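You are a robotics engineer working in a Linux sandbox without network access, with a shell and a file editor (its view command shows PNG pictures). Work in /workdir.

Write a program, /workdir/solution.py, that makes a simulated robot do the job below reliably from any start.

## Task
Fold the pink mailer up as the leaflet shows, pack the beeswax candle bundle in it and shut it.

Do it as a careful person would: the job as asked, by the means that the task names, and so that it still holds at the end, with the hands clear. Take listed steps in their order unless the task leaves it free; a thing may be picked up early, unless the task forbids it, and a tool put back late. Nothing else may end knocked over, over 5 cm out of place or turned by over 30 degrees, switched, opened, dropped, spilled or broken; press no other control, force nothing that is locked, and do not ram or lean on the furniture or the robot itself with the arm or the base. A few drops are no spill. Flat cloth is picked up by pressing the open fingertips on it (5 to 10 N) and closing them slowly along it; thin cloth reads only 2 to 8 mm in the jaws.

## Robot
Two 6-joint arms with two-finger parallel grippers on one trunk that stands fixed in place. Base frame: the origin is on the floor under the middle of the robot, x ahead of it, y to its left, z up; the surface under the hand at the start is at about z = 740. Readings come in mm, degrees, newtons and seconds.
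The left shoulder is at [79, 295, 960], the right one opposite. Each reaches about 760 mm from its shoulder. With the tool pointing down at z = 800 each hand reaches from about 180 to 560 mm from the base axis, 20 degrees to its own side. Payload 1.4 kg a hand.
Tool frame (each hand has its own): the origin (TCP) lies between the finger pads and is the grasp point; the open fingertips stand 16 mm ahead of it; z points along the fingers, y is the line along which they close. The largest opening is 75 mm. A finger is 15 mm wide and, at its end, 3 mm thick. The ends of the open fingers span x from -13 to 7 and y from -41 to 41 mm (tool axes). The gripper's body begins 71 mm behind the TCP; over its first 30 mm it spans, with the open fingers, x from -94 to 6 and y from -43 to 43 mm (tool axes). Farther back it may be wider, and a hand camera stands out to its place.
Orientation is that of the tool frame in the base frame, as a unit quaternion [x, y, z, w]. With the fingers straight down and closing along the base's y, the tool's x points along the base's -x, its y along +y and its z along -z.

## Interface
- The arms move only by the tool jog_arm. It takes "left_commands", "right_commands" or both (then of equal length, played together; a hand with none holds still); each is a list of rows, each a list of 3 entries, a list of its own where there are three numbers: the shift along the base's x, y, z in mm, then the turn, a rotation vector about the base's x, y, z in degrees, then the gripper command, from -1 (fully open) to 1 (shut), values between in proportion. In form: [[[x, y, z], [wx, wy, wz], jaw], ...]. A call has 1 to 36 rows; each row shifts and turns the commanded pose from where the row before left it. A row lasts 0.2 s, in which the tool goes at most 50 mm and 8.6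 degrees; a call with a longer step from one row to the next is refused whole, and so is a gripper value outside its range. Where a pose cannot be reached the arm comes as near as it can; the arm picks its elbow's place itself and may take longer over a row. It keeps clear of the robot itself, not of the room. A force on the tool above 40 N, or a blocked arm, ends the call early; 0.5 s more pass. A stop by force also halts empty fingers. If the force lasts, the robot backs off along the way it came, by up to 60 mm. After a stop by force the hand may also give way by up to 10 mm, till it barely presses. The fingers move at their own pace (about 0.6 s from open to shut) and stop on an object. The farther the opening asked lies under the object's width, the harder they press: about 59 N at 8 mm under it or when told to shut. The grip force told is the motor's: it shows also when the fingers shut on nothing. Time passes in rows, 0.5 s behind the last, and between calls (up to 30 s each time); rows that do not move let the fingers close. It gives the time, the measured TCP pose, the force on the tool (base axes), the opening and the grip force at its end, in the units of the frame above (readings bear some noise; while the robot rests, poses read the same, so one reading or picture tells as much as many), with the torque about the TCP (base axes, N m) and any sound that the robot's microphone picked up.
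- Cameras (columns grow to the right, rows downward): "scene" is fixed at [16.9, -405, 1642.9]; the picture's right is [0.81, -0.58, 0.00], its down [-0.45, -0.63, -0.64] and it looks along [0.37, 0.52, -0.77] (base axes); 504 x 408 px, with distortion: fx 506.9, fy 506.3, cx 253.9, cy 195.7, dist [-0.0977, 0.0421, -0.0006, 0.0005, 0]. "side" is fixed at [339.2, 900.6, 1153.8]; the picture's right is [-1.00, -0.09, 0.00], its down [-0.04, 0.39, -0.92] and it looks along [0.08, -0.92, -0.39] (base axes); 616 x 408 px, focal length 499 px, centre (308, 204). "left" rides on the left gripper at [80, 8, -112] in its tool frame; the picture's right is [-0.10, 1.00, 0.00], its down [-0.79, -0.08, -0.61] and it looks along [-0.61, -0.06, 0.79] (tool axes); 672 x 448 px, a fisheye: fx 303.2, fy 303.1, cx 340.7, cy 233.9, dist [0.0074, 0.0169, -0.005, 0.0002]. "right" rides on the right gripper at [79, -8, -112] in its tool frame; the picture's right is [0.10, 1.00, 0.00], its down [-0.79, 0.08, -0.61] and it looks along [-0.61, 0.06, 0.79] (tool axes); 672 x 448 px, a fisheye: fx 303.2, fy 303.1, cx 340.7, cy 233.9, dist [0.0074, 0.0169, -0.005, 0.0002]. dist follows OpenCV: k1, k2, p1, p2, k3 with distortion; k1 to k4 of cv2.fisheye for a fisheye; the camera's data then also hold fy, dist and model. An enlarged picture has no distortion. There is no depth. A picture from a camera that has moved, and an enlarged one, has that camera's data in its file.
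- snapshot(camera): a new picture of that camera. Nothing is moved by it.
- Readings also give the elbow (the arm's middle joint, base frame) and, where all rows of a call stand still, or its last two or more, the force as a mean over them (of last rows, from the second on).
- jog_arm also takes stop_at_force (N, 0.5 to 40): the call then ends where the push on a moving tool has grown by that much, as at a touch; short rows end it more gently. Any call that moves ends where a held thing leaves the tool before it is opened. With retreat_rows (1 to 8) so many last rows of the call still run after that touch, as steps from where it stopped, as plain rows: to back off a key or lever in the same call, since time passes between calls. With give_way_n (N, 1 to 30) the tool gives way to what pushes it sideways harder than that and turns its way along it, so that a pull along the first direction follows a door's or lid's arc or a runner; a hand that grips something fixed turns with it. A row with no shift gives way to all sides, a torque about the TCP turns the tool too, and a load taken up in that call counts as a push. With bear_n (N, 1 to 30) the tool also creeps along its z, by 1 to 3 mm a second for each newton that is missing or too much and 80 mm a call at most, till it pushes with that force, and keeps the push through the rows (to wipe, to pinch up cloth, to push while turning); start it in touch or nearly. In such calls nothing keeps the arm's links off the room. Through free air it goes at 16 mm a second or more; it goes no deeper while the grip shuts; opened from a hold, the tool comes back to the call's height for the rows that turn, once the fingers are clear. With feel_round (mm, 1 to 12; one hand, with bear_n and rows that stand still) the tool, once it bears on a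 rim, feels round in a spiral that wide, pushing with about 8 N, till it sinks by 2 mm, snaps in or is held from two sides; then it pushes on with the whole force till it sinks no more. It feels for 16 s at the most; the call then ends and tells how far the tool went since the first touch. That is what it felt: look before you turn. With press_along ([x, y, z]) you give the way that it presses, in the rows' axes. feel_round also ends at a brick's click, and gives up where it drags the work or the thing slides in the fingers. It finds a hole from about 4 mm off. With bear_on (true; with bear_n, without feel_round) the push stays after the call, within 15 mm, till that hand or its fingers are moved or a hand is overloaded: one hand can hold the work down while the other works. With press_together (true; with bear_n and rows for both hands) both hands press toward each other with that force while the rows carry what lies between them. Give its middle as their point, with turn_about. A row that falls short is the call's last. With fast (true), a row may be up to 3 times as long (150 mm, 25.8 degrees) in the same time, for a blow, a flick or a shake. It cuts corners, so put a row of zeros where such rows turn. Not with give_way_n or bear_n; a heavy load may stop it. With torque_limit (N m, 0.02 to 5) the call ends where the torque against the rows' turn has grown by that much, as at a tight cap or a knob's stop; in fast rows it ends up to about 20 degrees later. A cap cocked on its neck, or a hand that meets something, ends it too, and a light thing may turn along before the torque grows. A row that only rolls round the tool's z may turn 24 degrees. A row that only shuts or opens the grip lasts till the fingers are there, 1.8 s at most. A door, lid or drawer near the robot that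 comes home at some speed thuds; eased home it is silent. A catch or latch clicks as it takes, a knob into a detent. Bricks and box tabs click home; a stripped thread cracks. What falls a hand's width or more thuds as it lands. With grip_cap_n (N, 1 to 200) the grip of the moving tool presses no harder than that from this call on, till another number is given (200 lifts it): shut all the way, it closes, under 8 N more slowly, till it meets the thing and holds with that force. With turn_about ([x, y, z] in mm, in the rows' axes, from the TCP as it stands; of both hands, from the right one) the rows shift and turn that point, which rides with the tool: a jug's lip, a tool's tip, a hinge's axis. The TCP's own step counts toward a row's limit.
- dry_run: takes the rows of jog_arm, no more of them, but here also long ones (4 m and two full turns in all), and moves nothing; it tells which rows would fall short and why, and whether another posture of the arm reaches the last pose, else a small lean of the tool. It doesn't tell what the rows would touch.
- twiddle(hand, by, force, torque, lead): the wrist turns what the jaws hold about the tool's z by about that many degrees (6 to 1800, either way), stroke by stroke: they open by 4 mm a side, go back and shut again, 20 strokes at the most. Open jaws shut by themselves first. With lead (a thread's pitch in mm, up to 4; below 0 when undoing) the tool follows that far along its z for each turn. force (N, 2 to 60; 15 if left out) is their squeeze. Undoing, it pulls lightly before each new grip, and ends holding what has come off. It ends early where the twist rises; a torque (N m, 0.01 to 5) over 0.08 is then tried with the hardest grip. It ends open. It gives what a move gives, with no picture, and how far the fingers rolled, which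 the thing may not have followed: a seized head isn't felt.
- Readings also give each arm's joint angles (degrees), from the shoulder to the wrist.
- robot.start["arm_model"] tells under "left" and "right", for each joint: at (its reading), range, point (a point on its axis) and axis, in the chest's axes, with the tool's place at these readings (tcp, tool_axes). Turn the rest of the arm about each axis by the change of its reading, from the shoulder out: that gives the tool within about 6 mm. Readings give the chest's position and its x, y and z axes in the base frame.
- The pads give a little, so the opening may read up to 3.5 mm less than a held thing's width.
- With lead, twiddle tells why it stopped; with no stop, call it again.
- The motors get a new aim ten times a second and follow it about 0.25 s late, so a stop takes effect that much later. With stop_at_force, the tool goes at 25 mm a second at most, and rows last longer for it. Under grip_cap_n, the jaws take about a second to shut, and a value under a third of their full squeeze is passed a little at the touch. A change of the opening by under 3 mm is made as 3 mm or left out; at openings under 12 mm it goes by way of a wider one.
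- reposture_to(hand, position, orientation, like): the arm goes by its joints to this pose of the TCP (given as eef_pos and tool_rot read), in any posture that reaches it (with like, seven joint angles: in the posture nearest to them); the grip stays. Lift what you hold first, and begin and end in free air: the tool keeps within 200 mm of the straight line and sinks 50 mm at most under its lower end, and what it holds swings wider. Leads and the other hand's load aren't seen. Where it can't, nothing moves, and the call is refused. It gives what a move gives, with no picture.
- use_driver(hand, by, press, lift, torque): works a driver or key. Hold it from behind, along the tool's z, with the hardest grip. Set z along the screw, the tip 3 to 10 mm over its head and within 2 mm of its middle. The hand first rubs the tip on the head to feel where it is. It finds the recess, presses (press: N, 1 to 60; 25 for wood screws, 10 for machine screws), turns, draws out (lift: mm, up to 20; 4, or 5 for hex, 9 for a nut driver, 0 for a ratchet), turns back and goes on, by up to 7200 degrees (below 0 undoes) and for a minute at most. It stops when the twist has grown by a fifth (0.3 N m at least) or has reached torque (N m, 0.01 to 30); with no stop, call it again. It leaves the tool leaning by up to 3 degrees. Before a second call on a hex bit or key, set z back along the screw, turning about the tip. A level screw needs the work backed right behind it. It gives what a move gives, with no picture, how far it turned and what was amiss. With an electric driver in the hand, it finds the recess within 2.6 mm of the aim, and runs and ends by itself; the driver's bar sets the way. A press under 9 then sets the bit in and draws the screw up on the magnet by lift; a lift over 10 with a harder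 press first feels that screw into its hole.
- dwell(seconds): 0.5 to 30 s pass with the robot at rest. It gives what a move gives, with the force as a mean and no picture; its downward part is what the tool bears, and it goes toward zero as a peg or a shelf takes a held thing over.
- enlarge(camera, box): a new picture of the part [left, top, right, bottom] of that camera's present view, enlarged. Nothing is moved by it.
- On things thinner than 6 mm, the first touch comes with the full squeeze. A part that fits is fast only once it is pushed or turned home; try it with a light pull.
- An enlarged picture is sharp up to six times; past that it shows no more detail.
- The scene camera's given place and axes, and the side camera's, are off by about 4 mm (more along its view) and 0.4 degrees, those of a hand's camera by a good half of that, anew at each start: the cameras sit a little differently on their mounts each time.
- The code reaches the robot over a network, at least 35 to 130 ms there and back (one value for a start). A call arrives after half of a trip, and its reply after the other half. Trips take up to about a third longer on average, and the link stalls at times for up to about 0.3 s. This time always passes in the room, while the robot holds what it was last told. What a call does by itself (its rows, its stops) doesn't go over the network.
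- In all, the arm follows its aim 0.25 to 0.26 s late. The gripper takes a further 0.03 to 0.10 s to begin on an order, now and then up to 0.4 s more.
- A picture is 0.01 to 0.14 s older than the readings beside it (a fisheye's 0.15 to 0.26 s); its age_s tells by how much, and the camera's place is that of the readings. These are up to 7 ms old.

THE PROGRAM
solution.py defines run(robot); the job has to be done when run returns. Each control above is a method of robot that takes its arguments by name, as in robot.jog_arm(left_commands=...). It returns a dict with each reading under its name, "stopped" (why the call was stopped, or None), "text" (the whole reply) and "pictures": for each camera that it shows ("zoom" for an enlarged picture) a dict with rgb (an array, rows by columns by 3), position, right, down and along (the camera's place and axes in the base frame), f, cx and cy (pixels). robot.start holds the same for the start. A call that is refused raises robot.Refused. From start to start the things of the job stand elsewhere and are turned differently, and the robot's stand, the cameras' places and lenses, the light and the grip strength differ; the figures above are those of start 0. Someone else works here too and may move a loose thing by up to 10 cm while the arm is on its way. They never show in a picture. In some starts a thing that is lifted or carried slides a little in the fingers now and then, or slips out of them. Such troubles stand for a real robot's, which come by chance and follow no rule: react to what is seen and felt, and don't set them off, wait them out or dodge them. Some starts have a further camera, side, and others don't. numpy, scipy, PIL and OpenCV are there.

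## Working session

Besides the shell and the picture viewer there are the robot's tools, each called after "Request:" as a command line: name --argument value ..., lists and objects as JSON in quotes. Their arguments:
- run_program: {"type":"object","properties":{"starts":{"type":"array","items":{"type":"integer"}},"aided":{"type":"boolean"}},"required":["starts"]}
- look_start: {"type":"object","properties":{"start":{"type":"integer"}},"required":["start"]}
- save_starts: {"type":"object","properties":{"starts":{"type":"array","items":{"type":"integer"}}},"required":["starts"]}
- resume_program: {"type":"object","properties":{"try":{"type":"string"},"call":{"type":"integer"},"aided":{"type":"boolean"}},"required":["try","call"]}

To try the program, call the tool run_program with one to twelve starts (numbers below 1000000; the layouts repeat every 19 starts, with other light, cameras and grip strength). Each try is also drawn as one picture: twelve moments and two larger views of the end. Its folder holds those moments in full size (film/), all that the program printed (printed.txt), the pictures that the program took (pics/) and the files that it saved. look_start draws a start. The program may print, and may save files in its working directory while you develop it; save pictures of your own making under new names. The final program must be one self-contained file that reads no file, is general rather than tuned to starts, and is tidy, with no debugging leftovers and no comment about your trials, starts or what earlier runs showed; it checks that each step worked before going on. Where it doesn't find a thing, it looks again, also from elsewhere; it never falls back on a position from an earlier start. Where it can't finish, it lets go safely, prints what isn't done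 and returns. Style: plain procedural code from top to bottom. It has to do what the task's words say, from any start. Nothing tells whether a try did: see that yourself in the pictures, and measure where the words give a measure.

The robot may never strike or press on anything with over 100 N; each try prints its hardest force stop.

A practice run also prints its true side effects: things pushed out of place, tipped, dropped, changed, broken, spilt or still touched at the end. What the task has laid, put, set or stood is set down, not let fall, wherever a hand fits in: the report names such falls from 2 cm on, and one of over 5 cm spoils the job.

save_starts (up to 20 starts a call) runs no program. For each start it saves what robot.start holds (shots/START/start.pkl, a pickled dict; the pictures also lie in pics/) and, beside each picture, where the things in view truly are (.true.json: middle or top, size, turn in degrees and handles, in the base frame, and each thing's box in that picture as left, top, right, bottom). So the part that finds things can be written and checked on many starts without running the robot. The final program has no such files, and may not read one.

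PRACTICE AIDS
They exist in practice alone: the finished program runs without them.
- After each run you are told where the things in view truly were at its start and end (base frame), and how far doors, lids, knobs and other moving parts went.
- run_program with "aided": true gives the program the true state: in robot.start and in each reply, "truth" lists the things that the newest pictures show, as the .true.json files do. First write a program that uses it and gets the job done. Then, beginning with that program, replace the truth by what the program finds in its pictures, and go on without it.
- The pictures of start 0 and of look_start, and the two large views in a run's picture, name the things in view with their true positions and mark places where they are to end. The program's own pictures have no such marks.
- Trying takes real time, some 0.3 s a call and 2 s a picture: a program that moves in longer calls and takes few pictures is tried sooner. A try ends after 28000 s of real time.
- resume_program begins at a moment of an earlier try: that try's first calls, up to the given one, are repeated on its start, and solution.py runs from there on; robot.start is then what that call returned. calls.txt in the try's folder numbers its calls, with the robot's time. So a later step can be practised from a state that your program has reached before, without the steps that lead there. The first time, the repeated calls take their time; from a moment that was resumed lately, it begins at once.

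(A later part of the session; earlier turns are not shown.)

```bash
cd /workdir && cat src/a_model.py src/b_arm.py
```

```text
import re

import cv2
import numpy as np
from scipy.spatial.transform import Rotation

TABLE = 740.0
CARD = 2.6
PRESS = 22.0
JOINTS = [0, 1, 3, 4, 5, 6]
STIFFNESS = np.array([80, 80, 80, 11.5, 10, 10])
TIP = np.array([0, 0, 16.0])
UP = np.array([0, 0, 1.0])
DOWN = np.diag([-1.0, 1, -1])
HAND_CORNERS = np.array([(x, y * k, z) for k in (-1, 1) for x, y, z in (
    (0, 38, 0), (-94, 50, -65), (6, 50, -65), (-94, 43, -100), (104, 22, -120), (104, 22, -155), (-73, 29, -150),
    (-73, 29, -215), (-15, 29, -215))])

S = {}
ARM = {}
BELIEF = {}


class Trouble(Exception):
    """A step that could not be done."""


# ---------------------------------------------------------------- rotations

def cross(a, b):
    return np.array([a[1] * b[2] - a[2] * b[1], a[2] * b[0] - a[0] * b[2], a[0] * b[1] - a[1] * b[0]])


def about(axis, radians):
    x, y, z = axis
    k = np.array([[0, -z, y], [z, 0, -x], [-y, x, 0]])
    return np.eye(3) + np.sin(radians) * k + (1 - np.cos(radians)) * k @ k


def yawed(degrees):
    return about(UP, np.radians(degrees))


def turned(vector):
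    return Rotation.from_rotvec(np.radians(vector)).as_matrix()


def turn_of(matrix):
    return np.degrees(Rotation.from_matrix(matrix).as_rotvec())


def angle_about(axis, a, b):
    return np.arctan2(axis @ cross(a, b), a @ b - (a @ axis) * (b @ axis))


def wrap(degrees):
    return (degrees + 180) % 360 - 180


def cos(degrees):
    return np.cos(np.radians(degrees))


def sin(degrees):
    return np.sin(np.radians(degrees))


# ---------------------------------------------------------------- the mailer

def both_halves(half):
    return half + [(-u, v) for u, v in half[::-1]]


def rim_of(outline):
    """Points along an outline, about 5 mm apart, and the way along it at each."""
    points, ways = [], []
    for a, b in zip(outline, np.roll(outline, -1, 0)):
        length = np.linalg.norm(b - a)
        count = int(length / 5.5)
        points += [a + (b - a) * (k + 0.5) / count for k in range(count)]
        ways += [(b - a) / length] * count
    return np.c_[points, np.full(len(points), CARD / 2)], np.c_[ways, np.zeros(len(ways))]


def covers(panel, points):
    """Which of these points of the flat blank lie on a panel."""
    u, v = np.clip((points[:, :2] + 275) * 2 + 0.5, 0, 1099).astype(int).T
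    return panel["filled"][v, u] > 0


def build_panels():
    """Each panel's parent, crease (a point and the way out from it) and outline in the flat blank."""
    ear = [(92.4, 57.4), (139.3, 57.4), (143.2, 61.4), (143.2, 87.3), (118.3, 101.6), (92.4, 103.6)]
    inner = [(153.7, 51.7), (203.7, 48.7), (203.7, 41), (206.7, 37), (206.7, 20), (203.7, 17)]
    wing = [(84.6, 108.7), (91.5, 109.7), (97.5, 113), (105.5, 119.5), (113.5, 129.6), (120.5, 141),
            (127.2, 153), (127.2, 189.7), (84.6, 204.3)]
    table = {
        "base": (None, (0, 0), (0, 1), both_halves([(95.7, -54), (95.7, 54)])),
        "front": ("base", (0, -54), (0, -1),
                  both_halves([(4, -95.2), (9.5, -100), (11, -105.4), (93.6, -105.4), (93.6, -54)])),
        "back": ("base", (0, 54), (0, 1), both_halves([(93.6, 54), (93.6, 104.9)])),
        "lid": ("back", (0, 104.9), (0, 1), both_halves([(85.7, 104.9), (85.7, 209.7)])),
        "tuck": ("lid", (0, 209.7), (0, 1),
                 both_halves([(80.4, 209.7), (80.4, 234), (78.6, 242.5), (74, 249.7), (66.8, 254.3), (58.4, 256)]))}
    for side, k in (("left", -1), ("right", 1)):
        for name, parent, crease, outline in (
                ("front ear", "front", 92.4, [(u, -v) for u, v in ear]),
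                ("back ear", "back", 92.4, ear),
                ("wing", "lid", 84.6, wing),
                ("outer", "base", 95.7, [(95.7, -55.9), (146.7, -55.9), (146.7, 55.9), (95.7, 55.9)]),
                ("top", side + " outer", 146.7, [(146.7, -51.7), (153.7, -51.7), (153.7, 51.7), (146.7, 51.7)]),
                ("inner", side + " top", 153.7, inner + [(u, -v) for u, v in inner[::-1]])):
            table[side + " " + name] = (parent, (k * crease, 0), (k, 0), [(k * u, v) for u, v in outline])
    panels = {}
    for name, (parent, crease, out, outline) in table.items():
        outline = np.array(outline, float)
        if cv2.contourArea(outline.astype("f4"), oriented=True) < 0:
            outline = outline[::-1]
        filled = cv2.fillPoly(np.zeros((1100, 1100), "u1"), [((outline + 275) * 32).astype("i4")], 1, shift=4)
        panels[name] = dict(parent=parent, crease=np.array([*crease, CARD / 2]), axis=cross((*out, 0), UP),
                            outline=outline, rim=rim_of(outline), filled=filled)
    for name, panel in panels.items():
        beside = panel["rim"][0] + 0.8 * np.cross(panel["rim"][1], UP)
        panel["cut"] = ~np.any([covers(neighbour, beside) for key, neighbour in panels.items()
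                                if key == panel["parent"] or neighbour["parent"] == name], axis=0)
    return panels


PANELS = build_panels()
FOLDS = list(PANELS)[1:]


def hinges_of(name):
    """The panels whose creases carry this panel, its own among them."""
    return [] if name == "base" else hinges_of(PANELS[name]["parent"]) + [name]


def panel_places():
    """For each panel the turn and shift that carry it from the flat blank to where it is in the base frame."""
    places = {"base": box_frame()}
    for name, panel in PANELS.items():
        if panel["parent"]:
            turn, shift = places[panel["parent"]]
            fold = about(panel["axis"], np.radians(angle(name)))
            places[name] = (turn @ fold, shift + turn @ (panel["crease"] - fold @ panel["crease"]))
    return places


# ---------------------------------------------------------------- what is believed

def start_belief():
    """One vector with a covariance holds the mailer's place and folds and the errors of cameras and arms."""
    spreads = {"place": [300, 300, 100], **{name: [0.5] for name in FOLDS}}
    for camera in ("scene", "side"):
        spreads[camera] = [3, 3, 6, 0.4, 0.4, 0.4]
    for hand in ("left", "right"):
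        spreads.update({hand: [1.5, 1.5, 2.5, 0.25, 0.25, 0.25], hand + " joints": [1, 1.5, 2, 2.5, 2.5, 2.5],
                        hand + " shift": [6, 2, 2]})
    ends = np.cumsum([len(spread) for spread in spreads.values()])
    BELIEF.update(slot={name: slice(end - len(spread), end) for (name, spread), end in zip(spreads.items(), ends)},
                  mean=np.zeros(ends[-1]), cov=np.diag(np.concatenate(list(spreads.values())) ** 2.0))


def value(name):
    return BELIEF["mean"][BELIEF["slot"][name]]


def doubt(name):
    return np.sqrt(np.diag(BELIEF["cov"])[BELIEF["slot"][name]])


def expect(name, mean, spread):
    """Something has changed: it is now about there, within that spread."""
    slot = BELIEF["slot"][name]
    BELIEF["mean"][slot] = mean
    BELIEF["cov"][slot, slot] += np.diag(np.ones(slot.stop - slot.start) * np.square(spread))


def angle(name):
    return value(name)[0]


def box_frame():
    x, y, yaw = value("place")
    return yawed(yaw), np.array([x, y, TABLE])


def from_box(point):
    axes, centre = box_frame()
    return centre + np.asarray(point, float) @ axes.T


def to_box(point):
    axes, centre = box_frame()
    return (point - centre) @ axes


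# ---------------------------------------------------------------- the arms

def read_pose(reading, hand):
    return np.array(reading[hand + "_eef_pos"]), Rotation.from_quat(reading[hand + "_tool_rot"]).as_matrix()


def read_joints(reading, hand):
    return np.radians(reading[hand + "_joint angles"])[JOINTS]


def read_chain(start, hand):
    model = start["arm_model"][hand]
    chest, origin = np.array(start["chest axes"]).T, np.array(start["chest position"])
    axes = np.array(model["axis"])[JOINTS] @ chest.T
    axes /= np.linalg.norm(axes, axis=1)[:, None]
    points = np.array(model["point"])[JOINTS] @ chest.T + origin
    return dict(at=np.radians(model["at"])[JOINTS], range=np.radians(model["range"])[JOINTS], points=points,
                axes=axes, wrist=points[5] + axes[5] * ((points[4] - points[5]) @ axes[5]),
                tcp=chest @ np.array(model["tcp"]) + origin,
                tool=Rotation.from_matrix(chest @ np.array(model["tool_axes"]).T).as_matrix())


def forward(chain, q):
    """The TCP, the tool's axes, the Jacobian and a point on each joint's axis."""
    turn, shift, points, axes = np.eye(3), np.zeros(3), [], []
    for point, axis, angle in zip(chain["points"], chain["axes"], q - chain["at"]):
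        points.append(turn @ point + shift)
        axes.append(turn @ axis)
        step = about(axis, angle)
        turn, shift = turn @ step, shift + turn @ (point - step @ point)
    tcp, points, axes = turn @ chain["tcp"] + shift, np.array(points), np.array(axes)
    return tcp, turn @ chain["tool"], np.vstack([np.cross(axes, tcp - points).T, axes.T]), points


def inverse(chain, tcp, tool):
    """The joint angles for a pose, elbow up, or None beyond the arm's length."""
    axes, points = chain["axes"], chain["points"]
    turn = tool @ chain["tool"].T
    wrist = tcp + turn @ (chain["wrist"] - chain["tcp"])
    swing = angle_about(axes[0], chain["wrist"] - points[0], wrist - points[0])
    undo = about(axes[0], -swing)
    turn, wrist = undo @ turn, undo @ (wrist - points[0]) + points[0]
    along = turn @ axes[5]
    sway = np.sign(axes[1] @ cross(axes[4], axes[5])) * (
        np.arcsin(np.clip(axes[1] @ along, -1, 1)) - np.arcsin(axes[1] @ axes[5]))
    swayed = about(axes[4], sway)
    pitch = angle_about(axes[1], swayed @ axes[5], along)
    pitched = about(axes[1], pitch)
    roll = angle_about(axes[5], axes[4], (pitched @ swayed).T @ turn @ axes[4])
    span = wrist - pitched @ (chain["wrist"] - points[3]) - points[1]
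    upper, lower = points[2] - points[1], points[3] - points[2]
    bend = (span @ span - upper @ upper - lower @ lower) / (2 * np.linalg.norm(upper) * np.linalg.norm(lower))
    if abs(bend) > 1:
        return None
    elbow = np.arccos(bend) - angle_about(axes[1], upper, lower)
    shoulder = angle_about(axes[1], upper + about(axes[1], elbow) @ lower, span)
    q = chain["at"] + [swing, shoulder, elbow, pitch - shoulder - elbow, sway, roll]
    middle = chain["range"].mean(1)
    return (q - middle + np.pi) % (2 * np.pi) - np.pi + middle


def start_arms():
    for hand in ("left", "right"):
        reading = S["reading"]
        ARM[hand] = dict(chain=read_chain(reading, hand), command=read_pose(reading, hand),
                         q=read_joints(reading, hand), gap=75.0, push=np.zeros(6), heading=np.zeros(6),
                         drag=np.zeros(6), sag=np.zeros(6), strain=np.zeros(6))


def fingertips(hand, q):
    tcp, tool = forward(ARM[hand]["chain"], q + np.radians(value(hand + " joints")))[:2]
    return tcp + value(hand + " shift") + tool @ TIP, tool


def measured(hand):
    return fingertips(hand, read_joints(S["reading"], hand))


def pose(tip, tool, gap=None, push=None):
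    """A pose of the point between the fingertips, with the opening and the force and torque to exert there."""
    return dict(tip=np.array(tip, float), tool=tool, gap=gap, push=np.zeros(6) if push is None else push)


def aimed(hand):
    arm = ARM[hand]
    return pose(*fingertips(hand, arm["q"]), arm["gap"], arm["push"])


def joints_for(hand, goal, spare=1.5):
    arm = ARM[hand]
    q = inverse(arm["chain"], goal["tip"] - value(hand + " shift") - goal["tool"] @ TIP, goal["tool"])
    if q is None:
        return None
    q = q - np.radians(value(hand + " joints"))
    low, high = arm["chain"]["range"].T
    return q if np.degrees(np.minimum(q - low, high - q).min()) > spare else None


def lead_of(arm):
    """How far the joints' command has to lead to make up for friction, sag and the wanted push."""
    tcp, tool, jacobian, points = forward(arm["chain"], arm["q"])
    weight = np.zeros(6)
    for joint, place, mass in ((1, points[1:3].mean(0), 1.5), (2, points[2:4].mean(0), 1.0), (3, points[4], 0.45),
                               (4, points[5], 0.4), (5, tcp + tool @ [-44, 0, -110], 0.7)):
        weight[:joint + 1] += (jacobian[3:].T * np.cross(place - points, -0.00981 * mass * UP)).sum(1)[:joint + 1]
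    friction = np.array([0.33, 0.55, 0.1, 1, 1, 0.9]) + np.array([0, 0.11, 0.175, 0.05, 0, 0]) * abs(weight)
    sag = arm["sag"] - np.array([0, 0.03, 0.04, 0.15, 0.25, 0]) * weight
    force, torque = arm["push"][:3], arm["push"][3:] + cross(tool @ TIP, arm["push"][:3])
    return (np.radians((friction + arm["drag"]) * arm["heading"] + sag) + arm["strain"]
            + jacobian.T @ np.r_[force, torque] / 1000 / STIFFNESS)


def row_to(hand, goal):
    arm = ARM[hand]
    q = joints_for(hand, goal)
    if q is None:
        raise Trouble(f"the {hand} hand cannot reach {goal['tip'].round()}")
    arm["heading"] = np.clip(arm["heading"] + np.degrees(q - arm["q"]) * [12, 4, 5, 5, 5, 5], -1, 1)
    arm.update(q=q, push=goal["push"], gap=goal["gap"])
    tcp, tool = forward(arm["chain"], q + lead_of(arm))[:2]
    last_tcp, last_tool = arm["command"]
    shift, turn = tcp - last_tcp, turn_of(tool @ last_tool.T)
    excess = max(1, np.linalg.norm(shift) / 49, np.linalg.norm(turn) / 8.5)
    shift, turn = shift / excess, turn / excess
    arm["command"] = (last_tcp + shift, turned(turn) @ last_tool)
    return [shift.tolist(), turn.tolist(), float(np.clip(1 - goal["gap"] / 37.5, -1, 1))]


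def in_steps(hand, goals, step, swivel):
    """The poses, one a row, on straight lines through the goals."""
    last, steps = aimed(hand), []
    for goal in goals:
        turn = turn_of(goal["tool"] @ last["tool"].T)
        gap = last["gap"] if goal["gap"] is None else goal["gap"]
        count = 1 + int(max(np.linalg.norm(goal["tip"] - last["tip"]) / step, np.linalg.norm(turn) / swivel,
                            np.linalg.norm((goal["push"] - last["push"])[:3]) / 5))
        for part in np.arange(1, count + 1) / count:
            steps.append(pose(last["tip"] + part * (goal["tip"] - last["tip"]), turned(part * turn) @ last["tool"],
                              gap, last["push"] + part * (goal["push"] - last["push"])))
        last = steps[-1]
    return steps


def move(ways, step=30, swivel=7, rest=1, free=False, holding=False, **options):
    """Takes the hands through their lists of poses together; in free air it learns the joints' lag.

    Card that slips off the fingers ends the move only where the hand is meant to be holding it.
    """
    steps = {hand: in_steps(hand, goals, step, swivel) for hand, goals in ways.items()}
    first, count = 0, max(map(len, steps.values())) + rest
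    for hand, goals in steps.items():
        for goal in goals:
            if joints_for(hand, goal) is None:
                raise Trouble(f"the {hand} hand cannot reach {goal['tip'].round()}")
    while first < count:
        rows = {hand + "_commands": [row_to(hand, goals[min(k, len(goals) - 1)])
                                     for k in range(first, min(first + 36, count))]
                for hand, goals in steps.items()}
        reading = S["reading"] = S["robot"].jog_arm(**rows, **options)
        stop = reading["stopped"] or "out of reach" * ("out of reach" in reading["text"])
        if not stop:
            first += 36
            continue
        pressing = {hand: [aimed(hand)] for hand in ARM if hand not in ways and ARM[hand]["push"].any()}
        for hand, arm in ARM.items():
            arm.update(command=read_pose(reading, hand), q=read_joints(reading, hand), push=np.zeros(6),
                       strain=np.zeros(6))
        row = re.search(r"row (\d+).*left the tool", stop)
        if holding or not row:
            raise Trouble(f"a move ended early: {stop}")
        if pressing:
            move(pressing)
        first += int(row[1])
        count = max(count, first + 1)
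    if free:
        for hand in ways:
            arm = ARM[hand]
            if np.linalg.norm(measured(hand)[0] - aimed(hand)["tip"]) > 25:
                raise Trouble(f"something is in the way of the {hand} arm")
            lag = np.clip(np.degrees(arm["q"] - read_joints(reading, hand)), -0.8, 0.8) * (abs(arm["heading"]) > 0.99)
            arm["drag"] += 0.25 * lag * arm["heading"]
            arm["sag"] += 0.15 * lag


def steer(hand, goals, step=5, limit=6):
    """Follows the poses closely against a load of up to so many newtons more than their push.

    After each short step the lag of the soft joints is added to their command, till the hand is next eased.
    """
    arm = ARM[hand]
    most = limit * np.array([0.5, 0.5, 0.4, 0.2, 0.2, 0.06]) / STIFFNESS
    for goal in in_steps(hand, goals, step, 5):
        move({hand: [goal]}, rest=0)
        arm["strain"] = np.clip(arm["strain"] + 0.7 * (arm["q"] - read_joints(S["reading"], hand)), -most, most)


def ease(hand):
    ARM[hand]["strain"] = np.zeros(6)


def opening(hand):
    return S["reading"][hand + "_gripper_width"]


def lifted(goal, height):
    """That pose without its push and higher by so much."""
    return pose(goal["tip"] + height * UP, goal["tool"], goal["gap"])


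def raised(hand, height, gap=None):
    return dict(lifted(aimed(hand), height), gap=gap)


def drawn_back(goal, length):
    """That pose without its push and drawn back along the fingers."""
    return pose(goal["tip"] - length * goal["tool"][:, 2], goal["tool"], goal["gap"])


def other(hand):
    return "right" if hand == "left" else "left"


def sign(hand):
    return 1 if hand == "left" else -1


def at(side, point, roll, lean=(0, 0), gap=0.0, finger=None, push=(0, 0, 0), share=1.0):
    """A pose in the mailer's axes, mirrored in u where side is -1.

    roll is the way that the fingers' slanted edges face, lean the way that the wrist leans in degrees.
    With finger, a direction, the point and share of the push are those of the fingertip on that side.
    """
    flip, axes = np.array([side, 1, 1]), box_frame()[0]
    tilt = turned(cross(UP, np.array([*lean, 0]) * flip))
    tool = axes @ tilt @ yawed(90 + side * (roll - 90)) @ DOWN
    reach = np.zeros(3)
    if finger is not None:
        reach = tool[:, 1] * gap / 2 * np.sign(tool[:, 1] @ axes @ (np.array([*finger, 0]) * flip))
    force = axes @ (np.array(push) * flip)
    return pose(from_box(np.array(point) * flip) - reach, tool, gap, np.r_[force, cross(reach * share, force)])


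def standing(hand, tip, heading, push):
    """Shut fingers on a point of the base frame; they lean as the reach asks."""
    home = np.array([60 - tip[0], sign(hand) * 300 - tip[1], 0])
    span = np.linalg.norm(home)
    slant = home / span * np.clip((span - 410) / 4, 0, 35) + [np.clip((300 - tip[0]) / 2.5, 0, 40), 0, 0]
    return pose(tip, turned(cross(UP, slant)) @ yawed(heading) @ DOWN, 0.0, np.r_[push, 0, 0, 0])


def within_reach(hand, goals):
    """Whether the joints allow all these poses and the hand's command keeps clear of the trunk's beam."""
    for goal in goals:
        q = joints_for(hand, goal, 3)
        if q is None:
            return False
        tip, tool = fingertips(hand, q + lead_of(dict(ARM[hand], q=q, push=goal["push"], heading=0)))
        x, y, z = (tip + HAND_CORNERS @ tool.T).T
        if np.hypot(np.maximum(x - 150, 0), np.maximum(abs(z - 875) - 45, 0)).min() < 30:
            return False
    return True


def parked(hand):
    return pose((300, 400 if hand == "left" else -340, 930), yawed(sign(hand) * 10) @ DOWN)
```

```bash
cd /workdir && sed -n 305,362p src/d_steps.py; cat dev/harness.py; cat dev/s1.py; cat mk.sh
```

```text
    hold("right", 1, (25, 28), 0, (0, -25))
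    radius = stand_up("left", flap)
    move({"left": [on_tuck(radius, a, 0, min(a / 6, 2)) for a in range(0, 85, 6)]}, step=18, rest=0)
    move({"left": [on_tuck(radius, a) for a in range(78, 40, -6)]}, step=18)
    show('lid')  #D
    let_go("right")
    expect("back", 38, 5)
    expect("lid", 3, 3)
    expect("tuck", 48, 5)
    hold("right", 1, (15, -58), 0, (0, -58), 8)
    for lean in range(24, -1, -3):
        over = [on_tuck(radius, a, lean * max(a - 60, 0) / 92, min(a / 30 - 1, 3)) for a in range(44, 153, 6)]
        if within_reach("left", over):
            break
    move({"left": over[:15]}, step=18)
    show('back');print(lean, err('left'), err('right'))  #D
    let_go("right")
    show('back');print(lean, err('left'))  #D
    move({"left": over[15:]}, step=12)
    show('back');print(lean, err('left'))  #D
    S["robot"].dwell(seconds=8)
    move({"left": [on_tuck(radius, a, lean * (a - 86) / 60) for a in range(140, 85, -6)]}, step=18, rest=0)
    move({"left": [on_tuck(radius, 88, gap=70)]}, rest=2)
    move({"left": [raised("left", 50)]}, rest=2)
    bent("back", 84, 6, 6)
    expect("tuck", 0, 12)
    for name in ("right wing", "left back ear", "right back ear"):
        expect(name, angle(name) - 8, 6)
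    look("left")


def worker(side):
    """The hand on that side of the mailer while the lid is at the far side."""
    return "right" if side > 0 else "left"


def named(side, part):
    return worker(side) + " " + part


def hold_base(side):
    """The hand from the other side holds the base down; it stands more upright beside a folded wing."""
    upright = angle(named(-side, "wing")) > 60
    if S["hold"] != (side, upright):
        park()
        ensure("turning the mailer", lambda: lies_at(S["facing"]), carry, "left", flap_at("front", 25, 0), S["facing"])
        park()
        hold(worker(-side), side, *(((-25, -8), -10, (-25, -9)) if upright else ((-33, -8), 10, (-35, -12))), 16)
        S["hold"] = side, upright


def on_ear(side, wall, degrees, off=0, force=0):
    """Shut fingertips low on the outer face of a wall's ear that is turned in by that angle."""
    k = 1 if wall == "back" else -1
    up = np.array([0, k * cos(angle(wall)), sin(angle(wall))])
    outside = np.array([0, k * sin(angle(wall)), -cos(angle(wall))])
    along = cos(degrees) * np.array([1, 0, 0]) - sin(degrees) * outside
    face = sin(degrees) * np.array([1, 0, 0]) + cos(degrees) * outside
# ======== dev harness
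import pickle,base64
np.set_printoptions(precision=1,suppress=True,linewidth=200)
TRUE={'front wall':'front','back wall':'back','lid':'lid','tuck flap':'tuck'}
for _s in('left','right'):
    for _a,_b in(('front ear','front ear'),('back ear','back ear'),('lid wing','wing'),('outer wall','outer'),('wall top','top'),('inner wall','inner')): TRUE[_s+' '+_a]=_s+' '+_b
def MOCK(): return getattr(S['robot'],'mock',0) is True
def note_truth(r):
    T=S.setdefault('true',{})
    for t in r.get('truth') or []:
        n=t['name']
        if n=='pink mailer': T['box']=(*t['centre'],t['yaw'],t.get('tilt'))
        elif n=='beeswax candle bundle': T['bundle']=(*t['centre'],t['yaw'])
        elif 'now' in t: T[TRUE[n[12:]]]=t['now'];S.setdefault('seen',{})[TRUE[n[12:]]]=r.get('clock',S['reading']['clock']+.01)
class Counted:
    def __init__(s,r,n): s.r=r;s.n=n
    def __getattr__(s,k):
        f=getattr(s.r,k)
        if not callable(f) or k=='Refused': return f
        def g(**a):
            s.n+=1;r=f(**a);note_truth(r)
            if k=='jog_arm':
                ex=[l for l in r['text'].split('\n') if l and not any(l.startswith(k) for k in('clock','left_','right_','chest','left joints allow','right joints allow','stops so far'))]
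                if ex: print('  !!',r['clock'],ex)
            return r
        return g
def short(k): return 'lid' if k=='lid' else ''.join(w[0] for w in k.split())+('' if ' ' in k else k[1])
def show(tag='',shot=None,only=None):
    if MOCK(): return
    if shot: S['robot'].snapshot(camera=shot)
    T=S.get('true',{});now=max(S.get('seen',{0:0}).values())
    o=' '.join(f"{short(k)}={v:.0f}{'' if S['seen'][k]==now else '?'}"+(f'/{angle(k):.0f}' if abs(v-angle(k))>3 else '') for k,v in T.items() if k in PANELS and max(abs(v),abs(angle(k)))>2.5 and (any(x in k for x in only) if only else abs(v-90)>7 or abs(v-angle(k))>3 or 'wing' in k or k in('lid','tuck')))
    if 'box' in T and not only: o+=f" | box {to_box(np.array(T['box'][:3])).round()} {wrap(T['box'][3]-value('place')[2]):.0f}"+(f" tilt {T['box'][4]}" if T['box'][4] else '')
    print(f"[{S['reading']['clock']:.0f}] {tag}: {o}".replace('. ',' ').replace('.]',']'))
def err(h):
    if MOCK(): return ''
    m=measured(h);a=aimed(h);A=box_frame()[0]
    return f"e{(m[0]-a['tip'])@A} r{turn_of(m[1]@a['tool'].T)@A} F{np.round(np.array(S['reading'][h+'_ft_force'])@A)} w{opening(h):.1f} g{S['reading'][h+'_finger_force']:.0f}".replace('. ',' ').replace('.]',']').replace('  ',' ')
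def ignore(*k): S['ignore']=k
def tru(k): return S.get('true',{}).get(k,0)
_see=see
CHEAT=False
SIDE=("front","back","outer","top","inner")
_print=print
def print(*a,**k):
    if MOCK(): return _print(*a,**k)
    with open("log.txt","a") as f: _print(*a,**k,file=f)
def see(pic):
    pickle.dump((ARM,BELIEF,{k:v for k,v in pic.items() if k not in('pink','tint','clear')},S.get('true')),open(f"see_{S.get('nsee',0)+1:03d}.pkl",'wb'))
    if CHEAT:
        for k in PANELS:
            if k in S.get('true',{}):
                i=BELIEF['slot'][k];value(k)[:]=S['true'][k];BELIEF['cov'][i,:]=0;BELIEF['cov'][:,i]=0;BELIEF['cov'][i,i]=1
    ok=_see(pic);S['nsee']=S.get('nsee',0)+1
    if not ok: print('SEE FAILED',S['nsee'],pic['name'],np.round(S['votes']))
    elif not MOCK():
        T=S['true'];now=max(S['seen'].values());bad=[f'{short(k)} {T[k]:.0f}/{angle(k):.0f}({doubt(k)[0]:.0f})' for k in FOLDS if k in T and S['seen'][k]==now and abs(T[k]-angle(k))>6]
        if bad: print('  see',S['nsee'],pic['name'][0],*bad)
    return ok
def photo(name,point=None,size=70,cam='side'):
    if MOCK(): return
    c=S['cams'][cam]
    x,y=project(c,camera_of(dict(c,name=cam)),from_box(point if point is not None else (0,0,60)));Hh,Ww=c['shape']
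    x=min(max(x,size),Ww-size);y=min(max(y,size),Hh-size)
    im=S['robot'].enlarge(camera=cam,box=[int(x-size),int(y-size),int(x+size),int(y+size)])['pictures']['zoom']['rgb']
    cv2.imwrite(f'ph_{name}.png',(255*(im[...,::-1]/255.)**.7).astype('u1'))
def stages(robot,*steps):
    ck=pickle.loads(base64.b64decode(RESUME)) if RESUME else None
    robot=Counted(robot,ck[0] if ck else 0);names=[f.__name__ for f in steps]
    if ck:
        ARM.update(ck[2]);BELIEF.update(ck[3]);S.update(ck[4]);S['robot']=robot
        for h in ARM: ARM[h].setdefault('strain',np.zeros(6))
        S.setdefault('hold',None);S.setdefault('done',set())
        if MOCK(): robot.r.P={h:ARM[h]['command'] for h in ARM};robot.r.r=dict(S['reading'],truth=[])
        steps=steps[names.index(ck[1])+1:]
    else:
        S.update(robot=robot,reading=robot.start);note_truth(robot.start);start_belief();start_arms()
        S['cams']={k:dict({a:b for a,b in v.items() if a!='rgb'},shape=v['rgb'].shape[:2]) for k,v in robot.start['pictures'].items()}
    for f in steps:
        S['stage']=f.__name__;S['ignore']=()
        try: f()
        except Trouble as e:
            if MOCK(): raise
            print('TROUBLE',e);_print(S['stage'],'TROUBLE',str(e)[:80]);show('end');return
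        show('end')
        if not MOCK():
            st={k:({a:b for a,b in v.items() if a!='pictures'} if k=='reading' else v) for k,v in S.items() if k!='robot'}
            pickle.dump((robot.n,f.__name__,ARM,BELIEF,st),open(f'ck_{f.__name__}.pkl','wb'));print(f'== {f.__name__} call {robot.n}')

EDGE={14:303,13:250,16:250}
def layout():
    L=[(445,175),(233,217),(309,56),(312,102),(276,292),(352,92),(323,268),(303,-69),(385,165),(312,97),(328,188),(322,77),(264,147),(398,123),(479,18),(269,149),(386,48),(321,130),(388,251)]
    return int(np.argmin(np.linalg.norm(np.array(L)-S['true']['box'][:2],axis=1)))

def ears1():
    ignore('back ear', 'front ear')
    for wall in ("back", "front"):
        fold_to(named(1, wall + " ear"), 72, fold_ear, 1, wall);fold_to(wall, 79, square_wall, 1, wall)
def side1():
    ensure("locking",lambda:-1 in S["done"],close_side,-1,folds=[named(-1, part) for part in ("outer", "top", "inner")])
def side2():
    ensure("locking",lambda:1 in S["done"],close_side,1,folds=[named(1, part) for part in ("outer", "top", "inner")])
def cal2(): calibrate()
def run(robot): stages(robot,find_mailer,calibrate,clear_bundle,bring_blank,cal2,raise_front,raise_back,turn_mailer,ears1,fold_ears,side1,side2,fold_lid_flaps,pack_bundle,close_mailer)
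#!/bin/bash
# mk.sh file [checkpoint.pkl] : builds dev solution.py from src/*.py + harness + dev/file
cd /workdir; (cat src/[a-y]_*.py dev/harness.py; echo "RESUME='$( [ -n "$2" ] && base64 -w0 $2)'"; cat dev/$1) > solution.py
[ -n "$2" ] && python3 -c "import pickle;print('resume at call',pickle.load(open('$2','rb'))[:2])"
[ -z "$NOMOCK" ] && python3 dev/mock.py ${ST:-6}
```

```bash
cd /workdir && grep -v '^see' runs/092_start17/log.txt | cut -c1-210 | sed -n '1,200p' | awk '/== ?ears1|ears1/{f=1} f' | head -120
```

```text
== ears1 call 179
hold e[2.5 0.5 3 ] r[-0.2 -0.5 -0.9] F[ 5 -3 25] w0.0 g41
  see 44 l lt -0/-19(14)
[428] left back ear: lbe=142/-1 ba=76/82 rbe=84
e[-0.2 3.2 2.8] r[ 1.3 -0.5 0.3] F[-2 -2 2] w0.0 g38
  see 45 l lt -0/-18(12) li 0/10(12)
[446] squared: lbe=83 lw=4 ba=92/75 lid=4 rbe=84 rw=1
e[-1  3.5 1.3] r[ 0.9 -0.3 0.2] F[-1 6 -2] w0.0 g38
  see 48 l lt -0/-16(8) li 0/12(9)
[459] left front ear: lfe=148/-13 fr=82 rfe=90
e[ 0.5 -3.2 -0.3] r[-0.6 -0.4 -0.3] F[-2 -2 2] w0.0 g38
  see 49 l lt -0/-15(8) li -0/13(9)
[468] end: lbe=83 lt=-0/-15 li=-0/13 lw=2 ba=82 lid=4 fr=81 tu=-8? rt=0 | box [ 1 -3  1] -0
== fold_ears call 208
  see 50 l lt -0/-15(7) li -0/13(7)
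[486] lift: lt=14?/-15 li=13? rt=0
[507] lift: lo=73/1 lt=22/4 li=7/3 rt=0
[524] over: lbe=92/83 lo=90/35 lt=67/9 li=23/4 ba=81 lfe=90 fr=82 rbe=84 rfe=90 rt=0/-3
e[ 4 -2.3 -0.1] r[-0.1 -0.8 -0.2] F[-1 0 5] w60.5 g1
[528] top: lbe=89/83 lo=88/35 lt=81/9 li=70/4 ba=82 lfe=89 fr=83 rbe=84 rfe=90 rt=0/-3
e[ -6.8 -3.2 -15.9] r[-0.7 2.4 0.3] F[2 2 4] w31.0 g2
[538] deep: lbe=89/83 lo=88/35 lt=79/9 li=83/4 ba=83 lfe=89 fr=83 rbe=84 rfe=90 rt=-0/-3
e[ -0.4 -12.2  0.1] r[-2.1 0.4 -1.2] F[-9 -5 12] w28.4 g0
[540] squeezed: lo=90/35 lt=69/9 li=111/4 rt=-0/-3
e[-1.8 -5.1 -0.2] r[-0.2 0.4 -0.5] F[-1 -2 -5] w8.6 g37
[545] dragged: lo=90/35 lt=72/9 li=109/4 rt=-0/-3
e[-6.4 -5.7 -2.3] r[-1  1.5 -0.2] F[ 5 -2 8] w18.4 g3
which [107.  54.]
  see 55 l lfe 90/76(1) lbe 90/78(1) lt 71/81(8) li 107/101(8)
[552] seated: lbe=90/78 lo=90 lt=71/81 li=107/101 ba=83 lfe=90/76 fr=83 rbe=83 rfe=89 rt=-0/-3
  !! 558.2 ['heard: click, click']
[558] 6: lo=90/87 lt=80 li=99 rt=-0/-3
e[-2.1 -3.9 -0.1] r[-0.7 0.3 -0.1] F[ 1 -1 8] w0.0 g39
[560] 14: lo=90/87 lt=83 li=97/101 rt=-0/-3
e[-2.3 -3.6 -0.7] r[-0.6 0.2 -0.3] F[-1 -2 18] w0.0 g39
[562] end: lbe=89/78 lt=82/86 li=97/94 lfe=89/76 lid=4 tu=-8? rt=-0/-3 | box [-0 -2  1] -1
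== side1 call 251
  see 56 l lfe 89/76(1) lbe 89/77(1)
hold e[-3.3 -4.1 -0 ] r[-0.8 0.7 0.3] F[-7 -6 27] w0.0 g39
  see 57 r lfe 89/76(1) lbe 89/78(1)
[599] lift: lo=90 lt=82/87 li=97/94 ro=66/2 ri=10/2 rt=33/-3
  see 58 r lfe 89/76(2) lbe 89/78(2) rt 16/7(5) ri 1/8(5)
  see 59 r lfe 89/76(2) lbe 89/78(2) lt 82/88(8) rt 16/9(4)
[616] over: lbe=89/78 lo=90 lt=82/88 li=97/94 ba=88 lfe=89/76 fr=88 rbe=89/84 ro=86/32 rfe=90 ri=12/5 rt=83/9
e[ 0.6 -0.3 -1.7] r[ 0.1 -0.2 -0.3] F[ 0 -0 4] w61.6 g1
[619] top: lbe=89/78 lo=90 lt=82/88 li=97/94 ba=88 lfe=89/76 fr=88 rbe=89/84 ro=88/32 rfe=89 ri=60/5 rt=90/9
e[ 7.6 -0.8 -16.1] r[-0.6 -2.4 -0.7] F[-2 2 5] w31.0 g2
[628] deep: lbe=89/78 lo=90 lt=82/88 li=97/94 ba=88 lfe=89/76 fr=88 rbe=89/84 ro=88/32 rfe=89 ri=83/5 rt=79/9
e[-0 -9.9 -0.1] r[-2.1 0.1 0.9] F[ 8 -5 12] w28.1 g0
  !! 629.4 ['stopped in row 2 (right hand): the force on the tool passed its limit at 40 N (the readings are from after the stop); the commanded pose is now the measured one']
locking: a move ended early: stopped in row 2 (right hand): the force on the tool passed its limit at 40 N (the readings are from after the stop); the commanded pose is now the measured one
[629] trouble: lbe=89/78 lt=82/88 li=97/94 lfe=89/76 lid=4 tu=-8? rbe=90/84 ro=90/32 ri=112/5 rt=68/9 | box [ 2 -1  1] -0
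  see 60 l lfe 89/79(2) lbe 89/79(2) lt 82/90(6) rt 75/25(19)
  see 61 r lfe 89/79(2) lbe 89/79(2) lt 82/92(6) rt 75/27(12) ri 104/27(10)
  see 62 l lfe 89/80(2) lbe 89/80(1) lt 82/91(6) rt 75/45(20) ri 104/27(14)
hold e[-3.7 0.7 2.9] r[-0.1 1.3 0.7] F[-6 -4 26] w0.0 g39
  see 63 r lfe 89/80(2) lbe 89/80(1) lt 82/91(6) rt 75/45(5) ri 104/26(6)
[685] over: lbe=89/80 lo=90 lt=82/91 li=97 ba=88 lfe=89/80 fr=88 rbe=90/84 ro=90 rfe=90 ri=103/26 rt=76/45
e[ 0.5 0.8 -0.6] r[0.2 0.3 0.2] F[ 3 -3 1] w65.9 g0
  !! 688.2 ['heard: click, click']
[688] top: lbe=90/80 lo=90 lt=82/91 li=97 ba=89 lfe=90/80 fr=89 rbe=90/84 ro=90 rfe=90 ri=98/26 rt=81/45
e[ 2.4 -10.3 -12.2] r[-1.9 -1  0.5] F[-1 -0 14] w17.6 g8
[697] deep: lbe=90/80 lo=90 lt=82/91 li=98 ba=89/86 lfe=90/80 fr=89 rbe=90/84 ro=90 rfe=90 ri=97/26 rt=82/45
e[ 1.7 -10.6 -0.9] r[-2.3 0.1 1.4] F[ 8 -5 11] w27.7 g0
[699] squeezed: lo=90 lt=82/91 li=98 ro=90 ri=98/26 rt=82/45
e[ 2.8 -4.7 -0.5] r[-0.5 0  0.3] F[ 2 -2 -5] w8.6 g32
[704] dragged: lo=90 lt=82/91 li=98 ro=90 ri=98/26 rt=82/45
e[ 8.9 -5.4 -3.5] r[-1.5 -1.8 0.5] F[-5 -4 10] w18.4 g3
which [111.  74.]
  see 64 r lfe 90/80(3) lbe 90/80(2) lt 82/91(6)
[711] seated: lbe=90/80 lo=90 lt=82/91 li=98 ba=89 lfe=90/80 fr=89 rbe=90 ro=90/86 rfe=90 ri=97/102 rt=82
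[718] 6: lo=90 lt=82/91 li=98 ro=90/86 ri=97/102 rt=82
e[ 1.3 -3.9 -0.4] r[-0.2 0.1 -0.5] F[-0 -1 8] w0.0 g38
[719] 14: lo=90 lt=82/91 li=98 ro=90/86 ri=96/102 rt=85/79
e[ 2 -4.7 -2.1] r[-0.3 -0.2 -0.3] F[ 1 -2 18] w0.0 g38
  see 65 r lfe 90/80(3) lbe 90/80(2) lt 82/91(6) rbe 90/82(1)
[730] over: lbe=90/80 lo=90 lt=82/91 li=98 ba=89 lfe=90/80 fr=89 rbe=90/82 ro=90 rfe=90/85 ri=95 rt=84/89
e[ 1 -3.7 -3.6] r[-0.4 -0.2 0.4] F[ 5 -4 1] w66.2 g0
[734] top: lbe=90/80 lo=90 lt=82/91 li=98 ba=90 lfe=90/80 fr=89 rbe=90/82 ro=90 rfe=90/85 ri=95 rt=84/89
e[ 2.9 -11.1 -14.2] r[-2.3 -0.8 0.6] F[-0 -1 18] w18.4 g9
[742] deep: lbe=90/80 lo=90 lt=81/91 li=98/95 ba=90 lfe=90/80 fr=89 rbe=90/82 ro=90 rfe=90/85 ri=93/98 rt=86/89
e[ 0.4 -9.6 -1.1] r[-2.4 0.3 1.1] F[ 9 -4 11] w27.4 g4
[744] squeezed: lo=90 lt=81/91 li=98/95 ro=90 ri=95 rt=86/89
e[ 4 -4.5 -1.6] r[-0.5 -0.4 0.5] F[ 2 -4 -5] w8.6 g37
[749] dragged: lo=90 lt=81/91 li=98/95 ro=90 ri=95 rt=85/89
e[ 8 -5.6 -3.2] r[-1.4 -1.9 0 ] F[-4 -2 8] w18.4 g3
which [130.  77.]
  see 66 r lfe 90/80(3) lbe 90/80(2) lt 81/91(7)
[756] seated: lbe=90/80 lo=90 lt=81/91 li=98/95 ba=90 lfe=90/80 fr=89 rbe=90 ro=90/86 rfe=90 ri=94/99 rt=85
[763] 6: lo=90 lt=81/91 li=98/95 ro=90/86 ri=94/99 rt=85/82
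e[ 2 -4.5 -1.4] r[-0.6 -0.5 -0.1] F[ 0 -2 9] w0.0 g38
[765] 14: lo=90 lt=81/91 li=98/95 ro=90/86 ri=94/99 rt=85/82
e[ 3.2 -5.5 -2.7] r[-0.8 -0.8 -0.1] F[ 1 -2 18] w0.0 g39
  see 67 r lfe 90/80(3) lbe 90/80(2) lt 81/92(6)
[776] over: lbe=90/80 lo=90 lt=81/92 li=98/94 ba=90 lfe=90/80 fr=89 rbe=90/79 ro=90 rfe=90/85 ri=94/98 rt=85/90
e[ 1.1 -2.8 -2.7] r[-0.4 -0.4 0.3] F[ 4 -3 2] w65.9 g0
[779] top: lbe=90/80 lo=90 lt=81/92 li=98/94 ba=90 lfe=90/80 fr=89 rbe=90/79 ro=90 rfe=90/85 ri=94/98 rt=85/90
e[ 3.2 -9.8 -13.7] r[-2.4 -0.7 0.5] F[-2 1 17] w18.0 g9
[788] deep: lbe=90/80 lo=90 lt=81/92 li=98/94 ba=90 lfe=90/80 fr=89 rbe=90/79 ro=90 rfe=90/85 ri=93/98 rt=86/90
e[ 0.2 -9.1 -1 ] r[-2.5 0.3 1.1] F[10 -5 10] w27.0 g3
[790] squeezed: lo=90 lt=81/92 li=98/94 ro=90 ri=94/98 rt=86/90
e[ 3.8 -4 -1.5] r[-0.7 -0.4 0.5] F[ 2 -4 -4] w8.6 g37
[794] dragged: lo=90 lt=81/92 li=98/94 ro=90 ri=95 rt=85/90
e[ 7.9 -5.6 -3.5] r[-1.6 -1.6 0.4] F[-4 -3 8] w18.4 g3
which [133.  80.]
  see 68 r lfe 90/80(3) lbe 90/80(3) lt 81/92(7)
[802] seated: lbe=90/80 lo=90 lt=81/92 li=98/94 ba=90 lfe=90/80 fr=89 rbe=90 ro=90/85 rfe=90 ri=94/98 rt=85
[809] 6: lo=90 lt=80/92 li=98/94 ro=90/85 ri=94/98 rt=85
e[ 2.7 -3.8 -1.5] r[-0.5 -0.4 -0 ] F[ 1 -2 10] w0.0 g38
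[810] 14: lo=90 lt=80/92 li=98/94 ro=90/85 ri=94/98 rt=85
e[ 3.3 -4.3 -2.3] r[-0.6 -0.6 -0.1] F[ 0 -3 17] w0.0 g39
  see 69 r lfe 90/80(3) lbe 90/80(3) lt 80/92(7)
[821] over: lbe=90/80 lo=90 lt=80/92 li=99/94 ba=90 lfe=90/80 fr=89 rbe=90/81 ro=90 rfe=90/85 ri=94 rt=85/90
e[ 0.4 -2.3 -1.8] r[-0.1 -0.3 0.6] F[ 3 -4 0] w65.9 g0
[824] top: lbe=90/80 lo=90 lt=80/92 li=99/94 ba=90 lfe=90/80 fr=89 rbe=90/81 ro=90 rfe=90/85 ri=94 rt=85/90
e[ 1.9 -8.2 -12.1] r[-2.2 -0.6 0.5] F[-4 1 16] w17.6 g7
[834] deep: lbe=90/80 lo=90 lt=80/92 li=99/94 ba=90 lfe=90/80 fr=89 rbe=90/81 ro=90 rfe=90/85 ri=94/97 rt=85/90
e[-0.4 -9.7 -1.2] r[-2.6 0.5 1.3] F[ 9 -4 10] w26.6 g8
[836] squeezed: lo=90 lt=80/92 li=99/94 ro=90 ri=95 rt=86/90
e[ 3.6 -3.5 -1.3] r[-0.7 -0.4 0.9] F[ 2 -5 -3] w8.6 g37
```

```bash
cd /workdir && for s in 2 6 14 15; do echo "#### $s"; grep -v '^  see' runs/092_start$s/log.txt | awk '/== fold_ears/{f=1} f' | sed -E 's/ (rbe|rfe|rt|lid|tu|rw|lw)=[^ ]*//g; s/\/-?[0-9]+//g' | cut -c1-150 | head -24; done
```

```text
#### 2
== fold_ears call 294
[640] lift: lt=4 li=13? ri=1?
[660] lift: lo=55 lt=45 li=12 ri=1
[679] over: fr=81 lo=85 ba=62 lfe=88 lt=57 lbe=90 li=42 ri=1?
e[-1.7 0.2 -0.9] r[ 0.1 0 -0.1] F[-1 0 5] w62.4 g0
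  !! 682.1 ['stopped in row 4 (left hand): the held thing left the tool; the commanded pose is now the measured one']
[684] top: fr=81 lo=88 ba=62 lfe=89 lt=37 lbe=88 li=87 ri=1?
e[-1.9 2.7 -5 ] r[0.6 0.6 0.1] F[3 3 3] w29.6 g2
[693] deep: fr=81 lo=90 ba=63 lfe=91 lt=28 lbe=91 li=112 ri=1?
e[ 4.5 -7.3 20.5] r[-1.7 -1.8 -0.7] F[-13 -10 26] w33.1 g33
[695] squeezed: lo=90 lt=28 li=112 ri=1?
e[ 9.4 -4.8 18.7] r[-0.1 -2.5 -0.1] F[-3 -9 14] w32.8 g48
[700] dragged: lo=90 lt=29 li=113 ri=1?
e[ 9.6 -6.9 13.7] r[-1.8 -2.8 -0.7] F[ 3 -8 24] w31.6 g42
  !! 702.3 ['stopped in row 2 (right hand): the force on the tool passed its limit at 40 N (the readings are from after the stop); the commanded pose 
locking: a move ended early: stopped in row 2 (right hand): the force on the tool passed its limit at 40 N (the readings are from after the stop); the
[702] trouble: fr=81 lo=89 ba=65 lt=26 lbe=89 li=106 ri=1? | box [-2  7  2] -0
hold e[ 5.1 -7.6 -2.9] r[-2.1 -1 -0.7] F[ 6 -4 28] w0.0 g0
[748] over: fr=81 lo=75 ba=64 lfe=87 lt=27 lbe=82 li=66 ri=1
e[-9.3 -2 -5.3] r[-0.5 1.2 0.5] F[-2 -0 -3] w67.1 g1
[751] top: fr=81 lo=60 ba=66 lfe=87 lt=-8 lbe=74 li=118 ri=1
e[-8.1 -4.6 -7.3] r[-2.5 0.8 3 ] F[-2 -3 23] w49.1 g45
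[759] deep: fr=80 lo=95 ba=77 lfe=133 lt=-21 lbe=151 li=124 ri=1?
e[10.7 -2.5 26.7] r[ 0.2 -1.2 -2.4] F[ -8 -11 28] w49.5 g50
#### 6
== fold_ears call 241
[531] lift: lt=14? li=13? ri=-0?
[552] lift: lo=72 lt=25 li=8
[572] over: fr=82 lfe=90 lo=90 ba=82 lt=66 lbe=90 li=24
e[ 1.9 -1.7 -0.2] r[-0.1 -0.6 -0.3] F[ 0 -0 5] w60.7 g1
[575] top: fr=83 lfe=89 lo=88 ba=83 lt=78 lbe=89 li=74
e[ -8.6 -3.3 -15.8] r[-1.2 2.6 0.5] F[3 2 5] w31.0 g2
[584] deep: fr=83 lfe=89 lo=88 ba=83 lt=77 lbe=89 li=84
e[ -1.9 -12.9 -0.3] r[-3.2 0.6 -1.4] F[-8 -5 12] w28.1 g0
[586] squeezed: lo=90 lt=68 li=112
e[-4.4 -5.6 0.1] r[-1.1 0.9 -0.5] F[-1 -3 -4] w8.6 g40
  !! 588.1 ['stopped in row 2 (right hand): the force on the tool passed its limit at 40 N (the readings are from after the stop); the commanded pose 
locking: a move ended early: stopped in row 2 (right hand): the force on the tool passed its limit at 40 N (the readings are from after the stop); the
[588] trouble: lo=90 ba=83 lt=68 lbe=89 li=107 | box [-4  4  1] -3
e[-2.3 -3.2 -1.8] r[-2.3 0.7 0.3] F[-1 -1 -3] w2.2 g60
[628] carried: fr=82 lo=52 ba=79 lt=44 ro=2 li=63 ri=0? | box [ 33 -16  11] -3 tilt 9
e[ 2.3 -1.4 8.1] r[-1.6 0  0.3] F[-6 -2 0] w2.2 g60
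hold e[ 6.7 -1.7 -0.1] r[-0.9 -1.4 -1.3] F[ 7 -5 27] w0.0 g0
[655] over: fr=82 lfe=89 lo=88 ba=78 lt=44 ro=2 lbe=89 li=63 ri=0?
e[-3.3 -2.6 -2.8] r[ 0.2 -0.1 -0.6] F[-2 1 -2] w66.2 g1
[658] top: fr=82 lfe=89 lo=88 ba=79 lt=64 ro=2 lbe=89 li=87 ri=0?
e[-6.8 -8.3 -9.2] r[-1.5 0.8 -0.1] F[-0 -1 19] w15.6 g9
[668] deep: fr=79 lfe=89 lo=89 ba=79 lt=54 ro=2 lbe=90 li=105 ri=0?
e[ -3.7 -20  -2.4] r[-4  0.1 -0.9] F[-6 -4 9] w27.6 g0
#### 14
== fold_ears call 332
[691] lift: ri=1? lt=15? li=14?
[711] lift: ri=1? lo=74 lt=21 li=7
[729] over: ri=1? ro=0 fr=81 lfe=93 lo=91 ba=78 lt=65 li=21 lbe=97
e[1.5 0.5 0.7] r[-0.1 -0.2 -0.7] F[-1 -1 4] w61.5 g0
[732] top: ri=1? ro=0 fr=81 lfe=89 lo=88 ba=79 lt=65 li=85 lbe=89
e[ -4.8 -0.9 -16.5] r[-0.9 2.2 0.5] F[2 2 5] w27.5 g2
[741] deep: ri=1? ro=0 fr=81 lfe=89 lo=89 ba=80 lt=62 li=96 lbe=91
e[ 0.7 -9.2 -1.9] r[-2.4 -0.4 -1.5] F[-9 -4 10] w28.6 g3
  !! 741.4 ['stopped in row 2 (right hand): the force on the tool passed its limit at 40 N (the readings are from after the stop); the commanded pose 
locking: a move ended early: stopped in row 2 (right hand): the force on the tool passed its limit at 40 N (the readings are from after the stop); the
[741] trouble: ri=1? ro=1 fr=81 lo=90 ba=80 lt=64 li=115 lbe=90 | box [-2 -2  2] 0
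hold e[ 0.9 -3.6 1.1] r[-1 -0.1 -0.5] F[ 3 -3 24] w0.0 g0
[787] over: ri=1? fr=81 lfe=97 lo=26 ba=78 lt=56 li=89 lbe=96
e[ 4.5 -1  0.2] r[ 0.3 -0.4 -1.2] F[-1 -1 -1] w66.0 g0
[790] top: ri=1? fr=87 lfe=78 lo=6 ba=78 lt=36 li=57 lbe=82
e[ -8.6 -10 -21.2] r[-1.6 3.4 -0.1] F[ 2 2 10] w16.7 g4
[799] deep: ri=1 fr=79 lfe=135 lo=16 ba=78 lt=28 li=43 lbe=82
e[21.7 -3.8 -1.3] r[-0.6 -4.1 -2.6] F[-5 -2 5] w28.2 g0
  !! 800.4 ['stopped in row 4 (left hand): the held thing left the tool; the commanded pose is now the measured one']
[803] squeezed: ri=1? lo=17 lt=28 li=43
e[3.5 2.5 2.2] r[ 0.7 -0.2 -0.4] F[ 0 0 -3] w3.7 g0
[808] dragged: ri=1? lo=-0 lt=29 li=44
e[-38.3 -5.3 -3.3] r[-1.4 8.1 1.5] F[ 2 -2 9] w18.0 g1
#### 15
== fold_ears call 256
[559] lift: ri=0? li=13? lt=10
[580] lift: lo=68 ri=-0 li=9 lt=31
[598] over: ba=60 lbe=99 lo=90 fr=82 ri=-0 li=36 lt=55 lfe=90
e[-0.4 0.2 0.7] r[ 0.1 -0.3 -0.1] F[0 1 6] w61.7 g0
  !! 600.5 ['stopped in row 4 (left hand): the held thing left the tool; the commanded pose is now the measured one']
[603] top: ba=62 lbe=89 lo=88 fr=82 ri=-0? li=90 lt=35 lfe=89
e[-1.7 1.2 -5 ] r[0.3 0.8 0.1] F[3 5 3] w30.0 g2
  !! 609.0 ['stopped in row 7 (left hand): the held thing left the tool; the commanded pose is now the measured one']
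[614] deep: ba=63 lbe=91 lo=91 fr=82 ri=-0 li=113 lt=29 lfe=93
e[ 3.3 -13.3 16.3] r[-3.6 -1.2 -1 ] F[-12 -8 25] w32.9 g36
[616] squeezed: lo=91 ri=-0 li=113 lt=30
e[ 7.9 -10.2 15.8] r[-1.8 -1.8 -0.3] F[-5 -9 9] w32.2 g53
[621] dragged: lo=91 ri=-0 li=115 lt=32
e[ 7.4 -12.2 11.2] r[-3.2 -2.1 -0.5] F[ 3 -8 23] w29.8 g52
which [-42.  27.]
[628] seated: ba=65 lbe=66 lo=49 fr=82 ri=-0? li=68 lt=26 lfe=88
[639] over: ba=63 lbe=86 lo=83 fr=82 ri=-0? li=67 lt=26 lfe=88
e[-3.6 -0.6 -2.2] r[-0.2 0.3 0 ] F[-3 -1 -3] w66.0 g1
[642] top: ba=64 lbe=90 lo=89 fr=82 ri=-0? li=100 lt=29 lfe=89
e[-2.6 -6.6 -5.4] r[-1.6 0.8 -0.1] F[-2 -2 22] w18.0 g8
[650] deep: ba=64 lbe=91 lo=91 fr=82 ri=-0 li=113 lt=29 lfe=91
e[ 3.8 -15.5 16.4] r[-4.1 -1.4 -1 ] F[-13 -10 27] w33.4 g35
[653] squeezed: lo=90 ri=-0 li=113 lt=29
```

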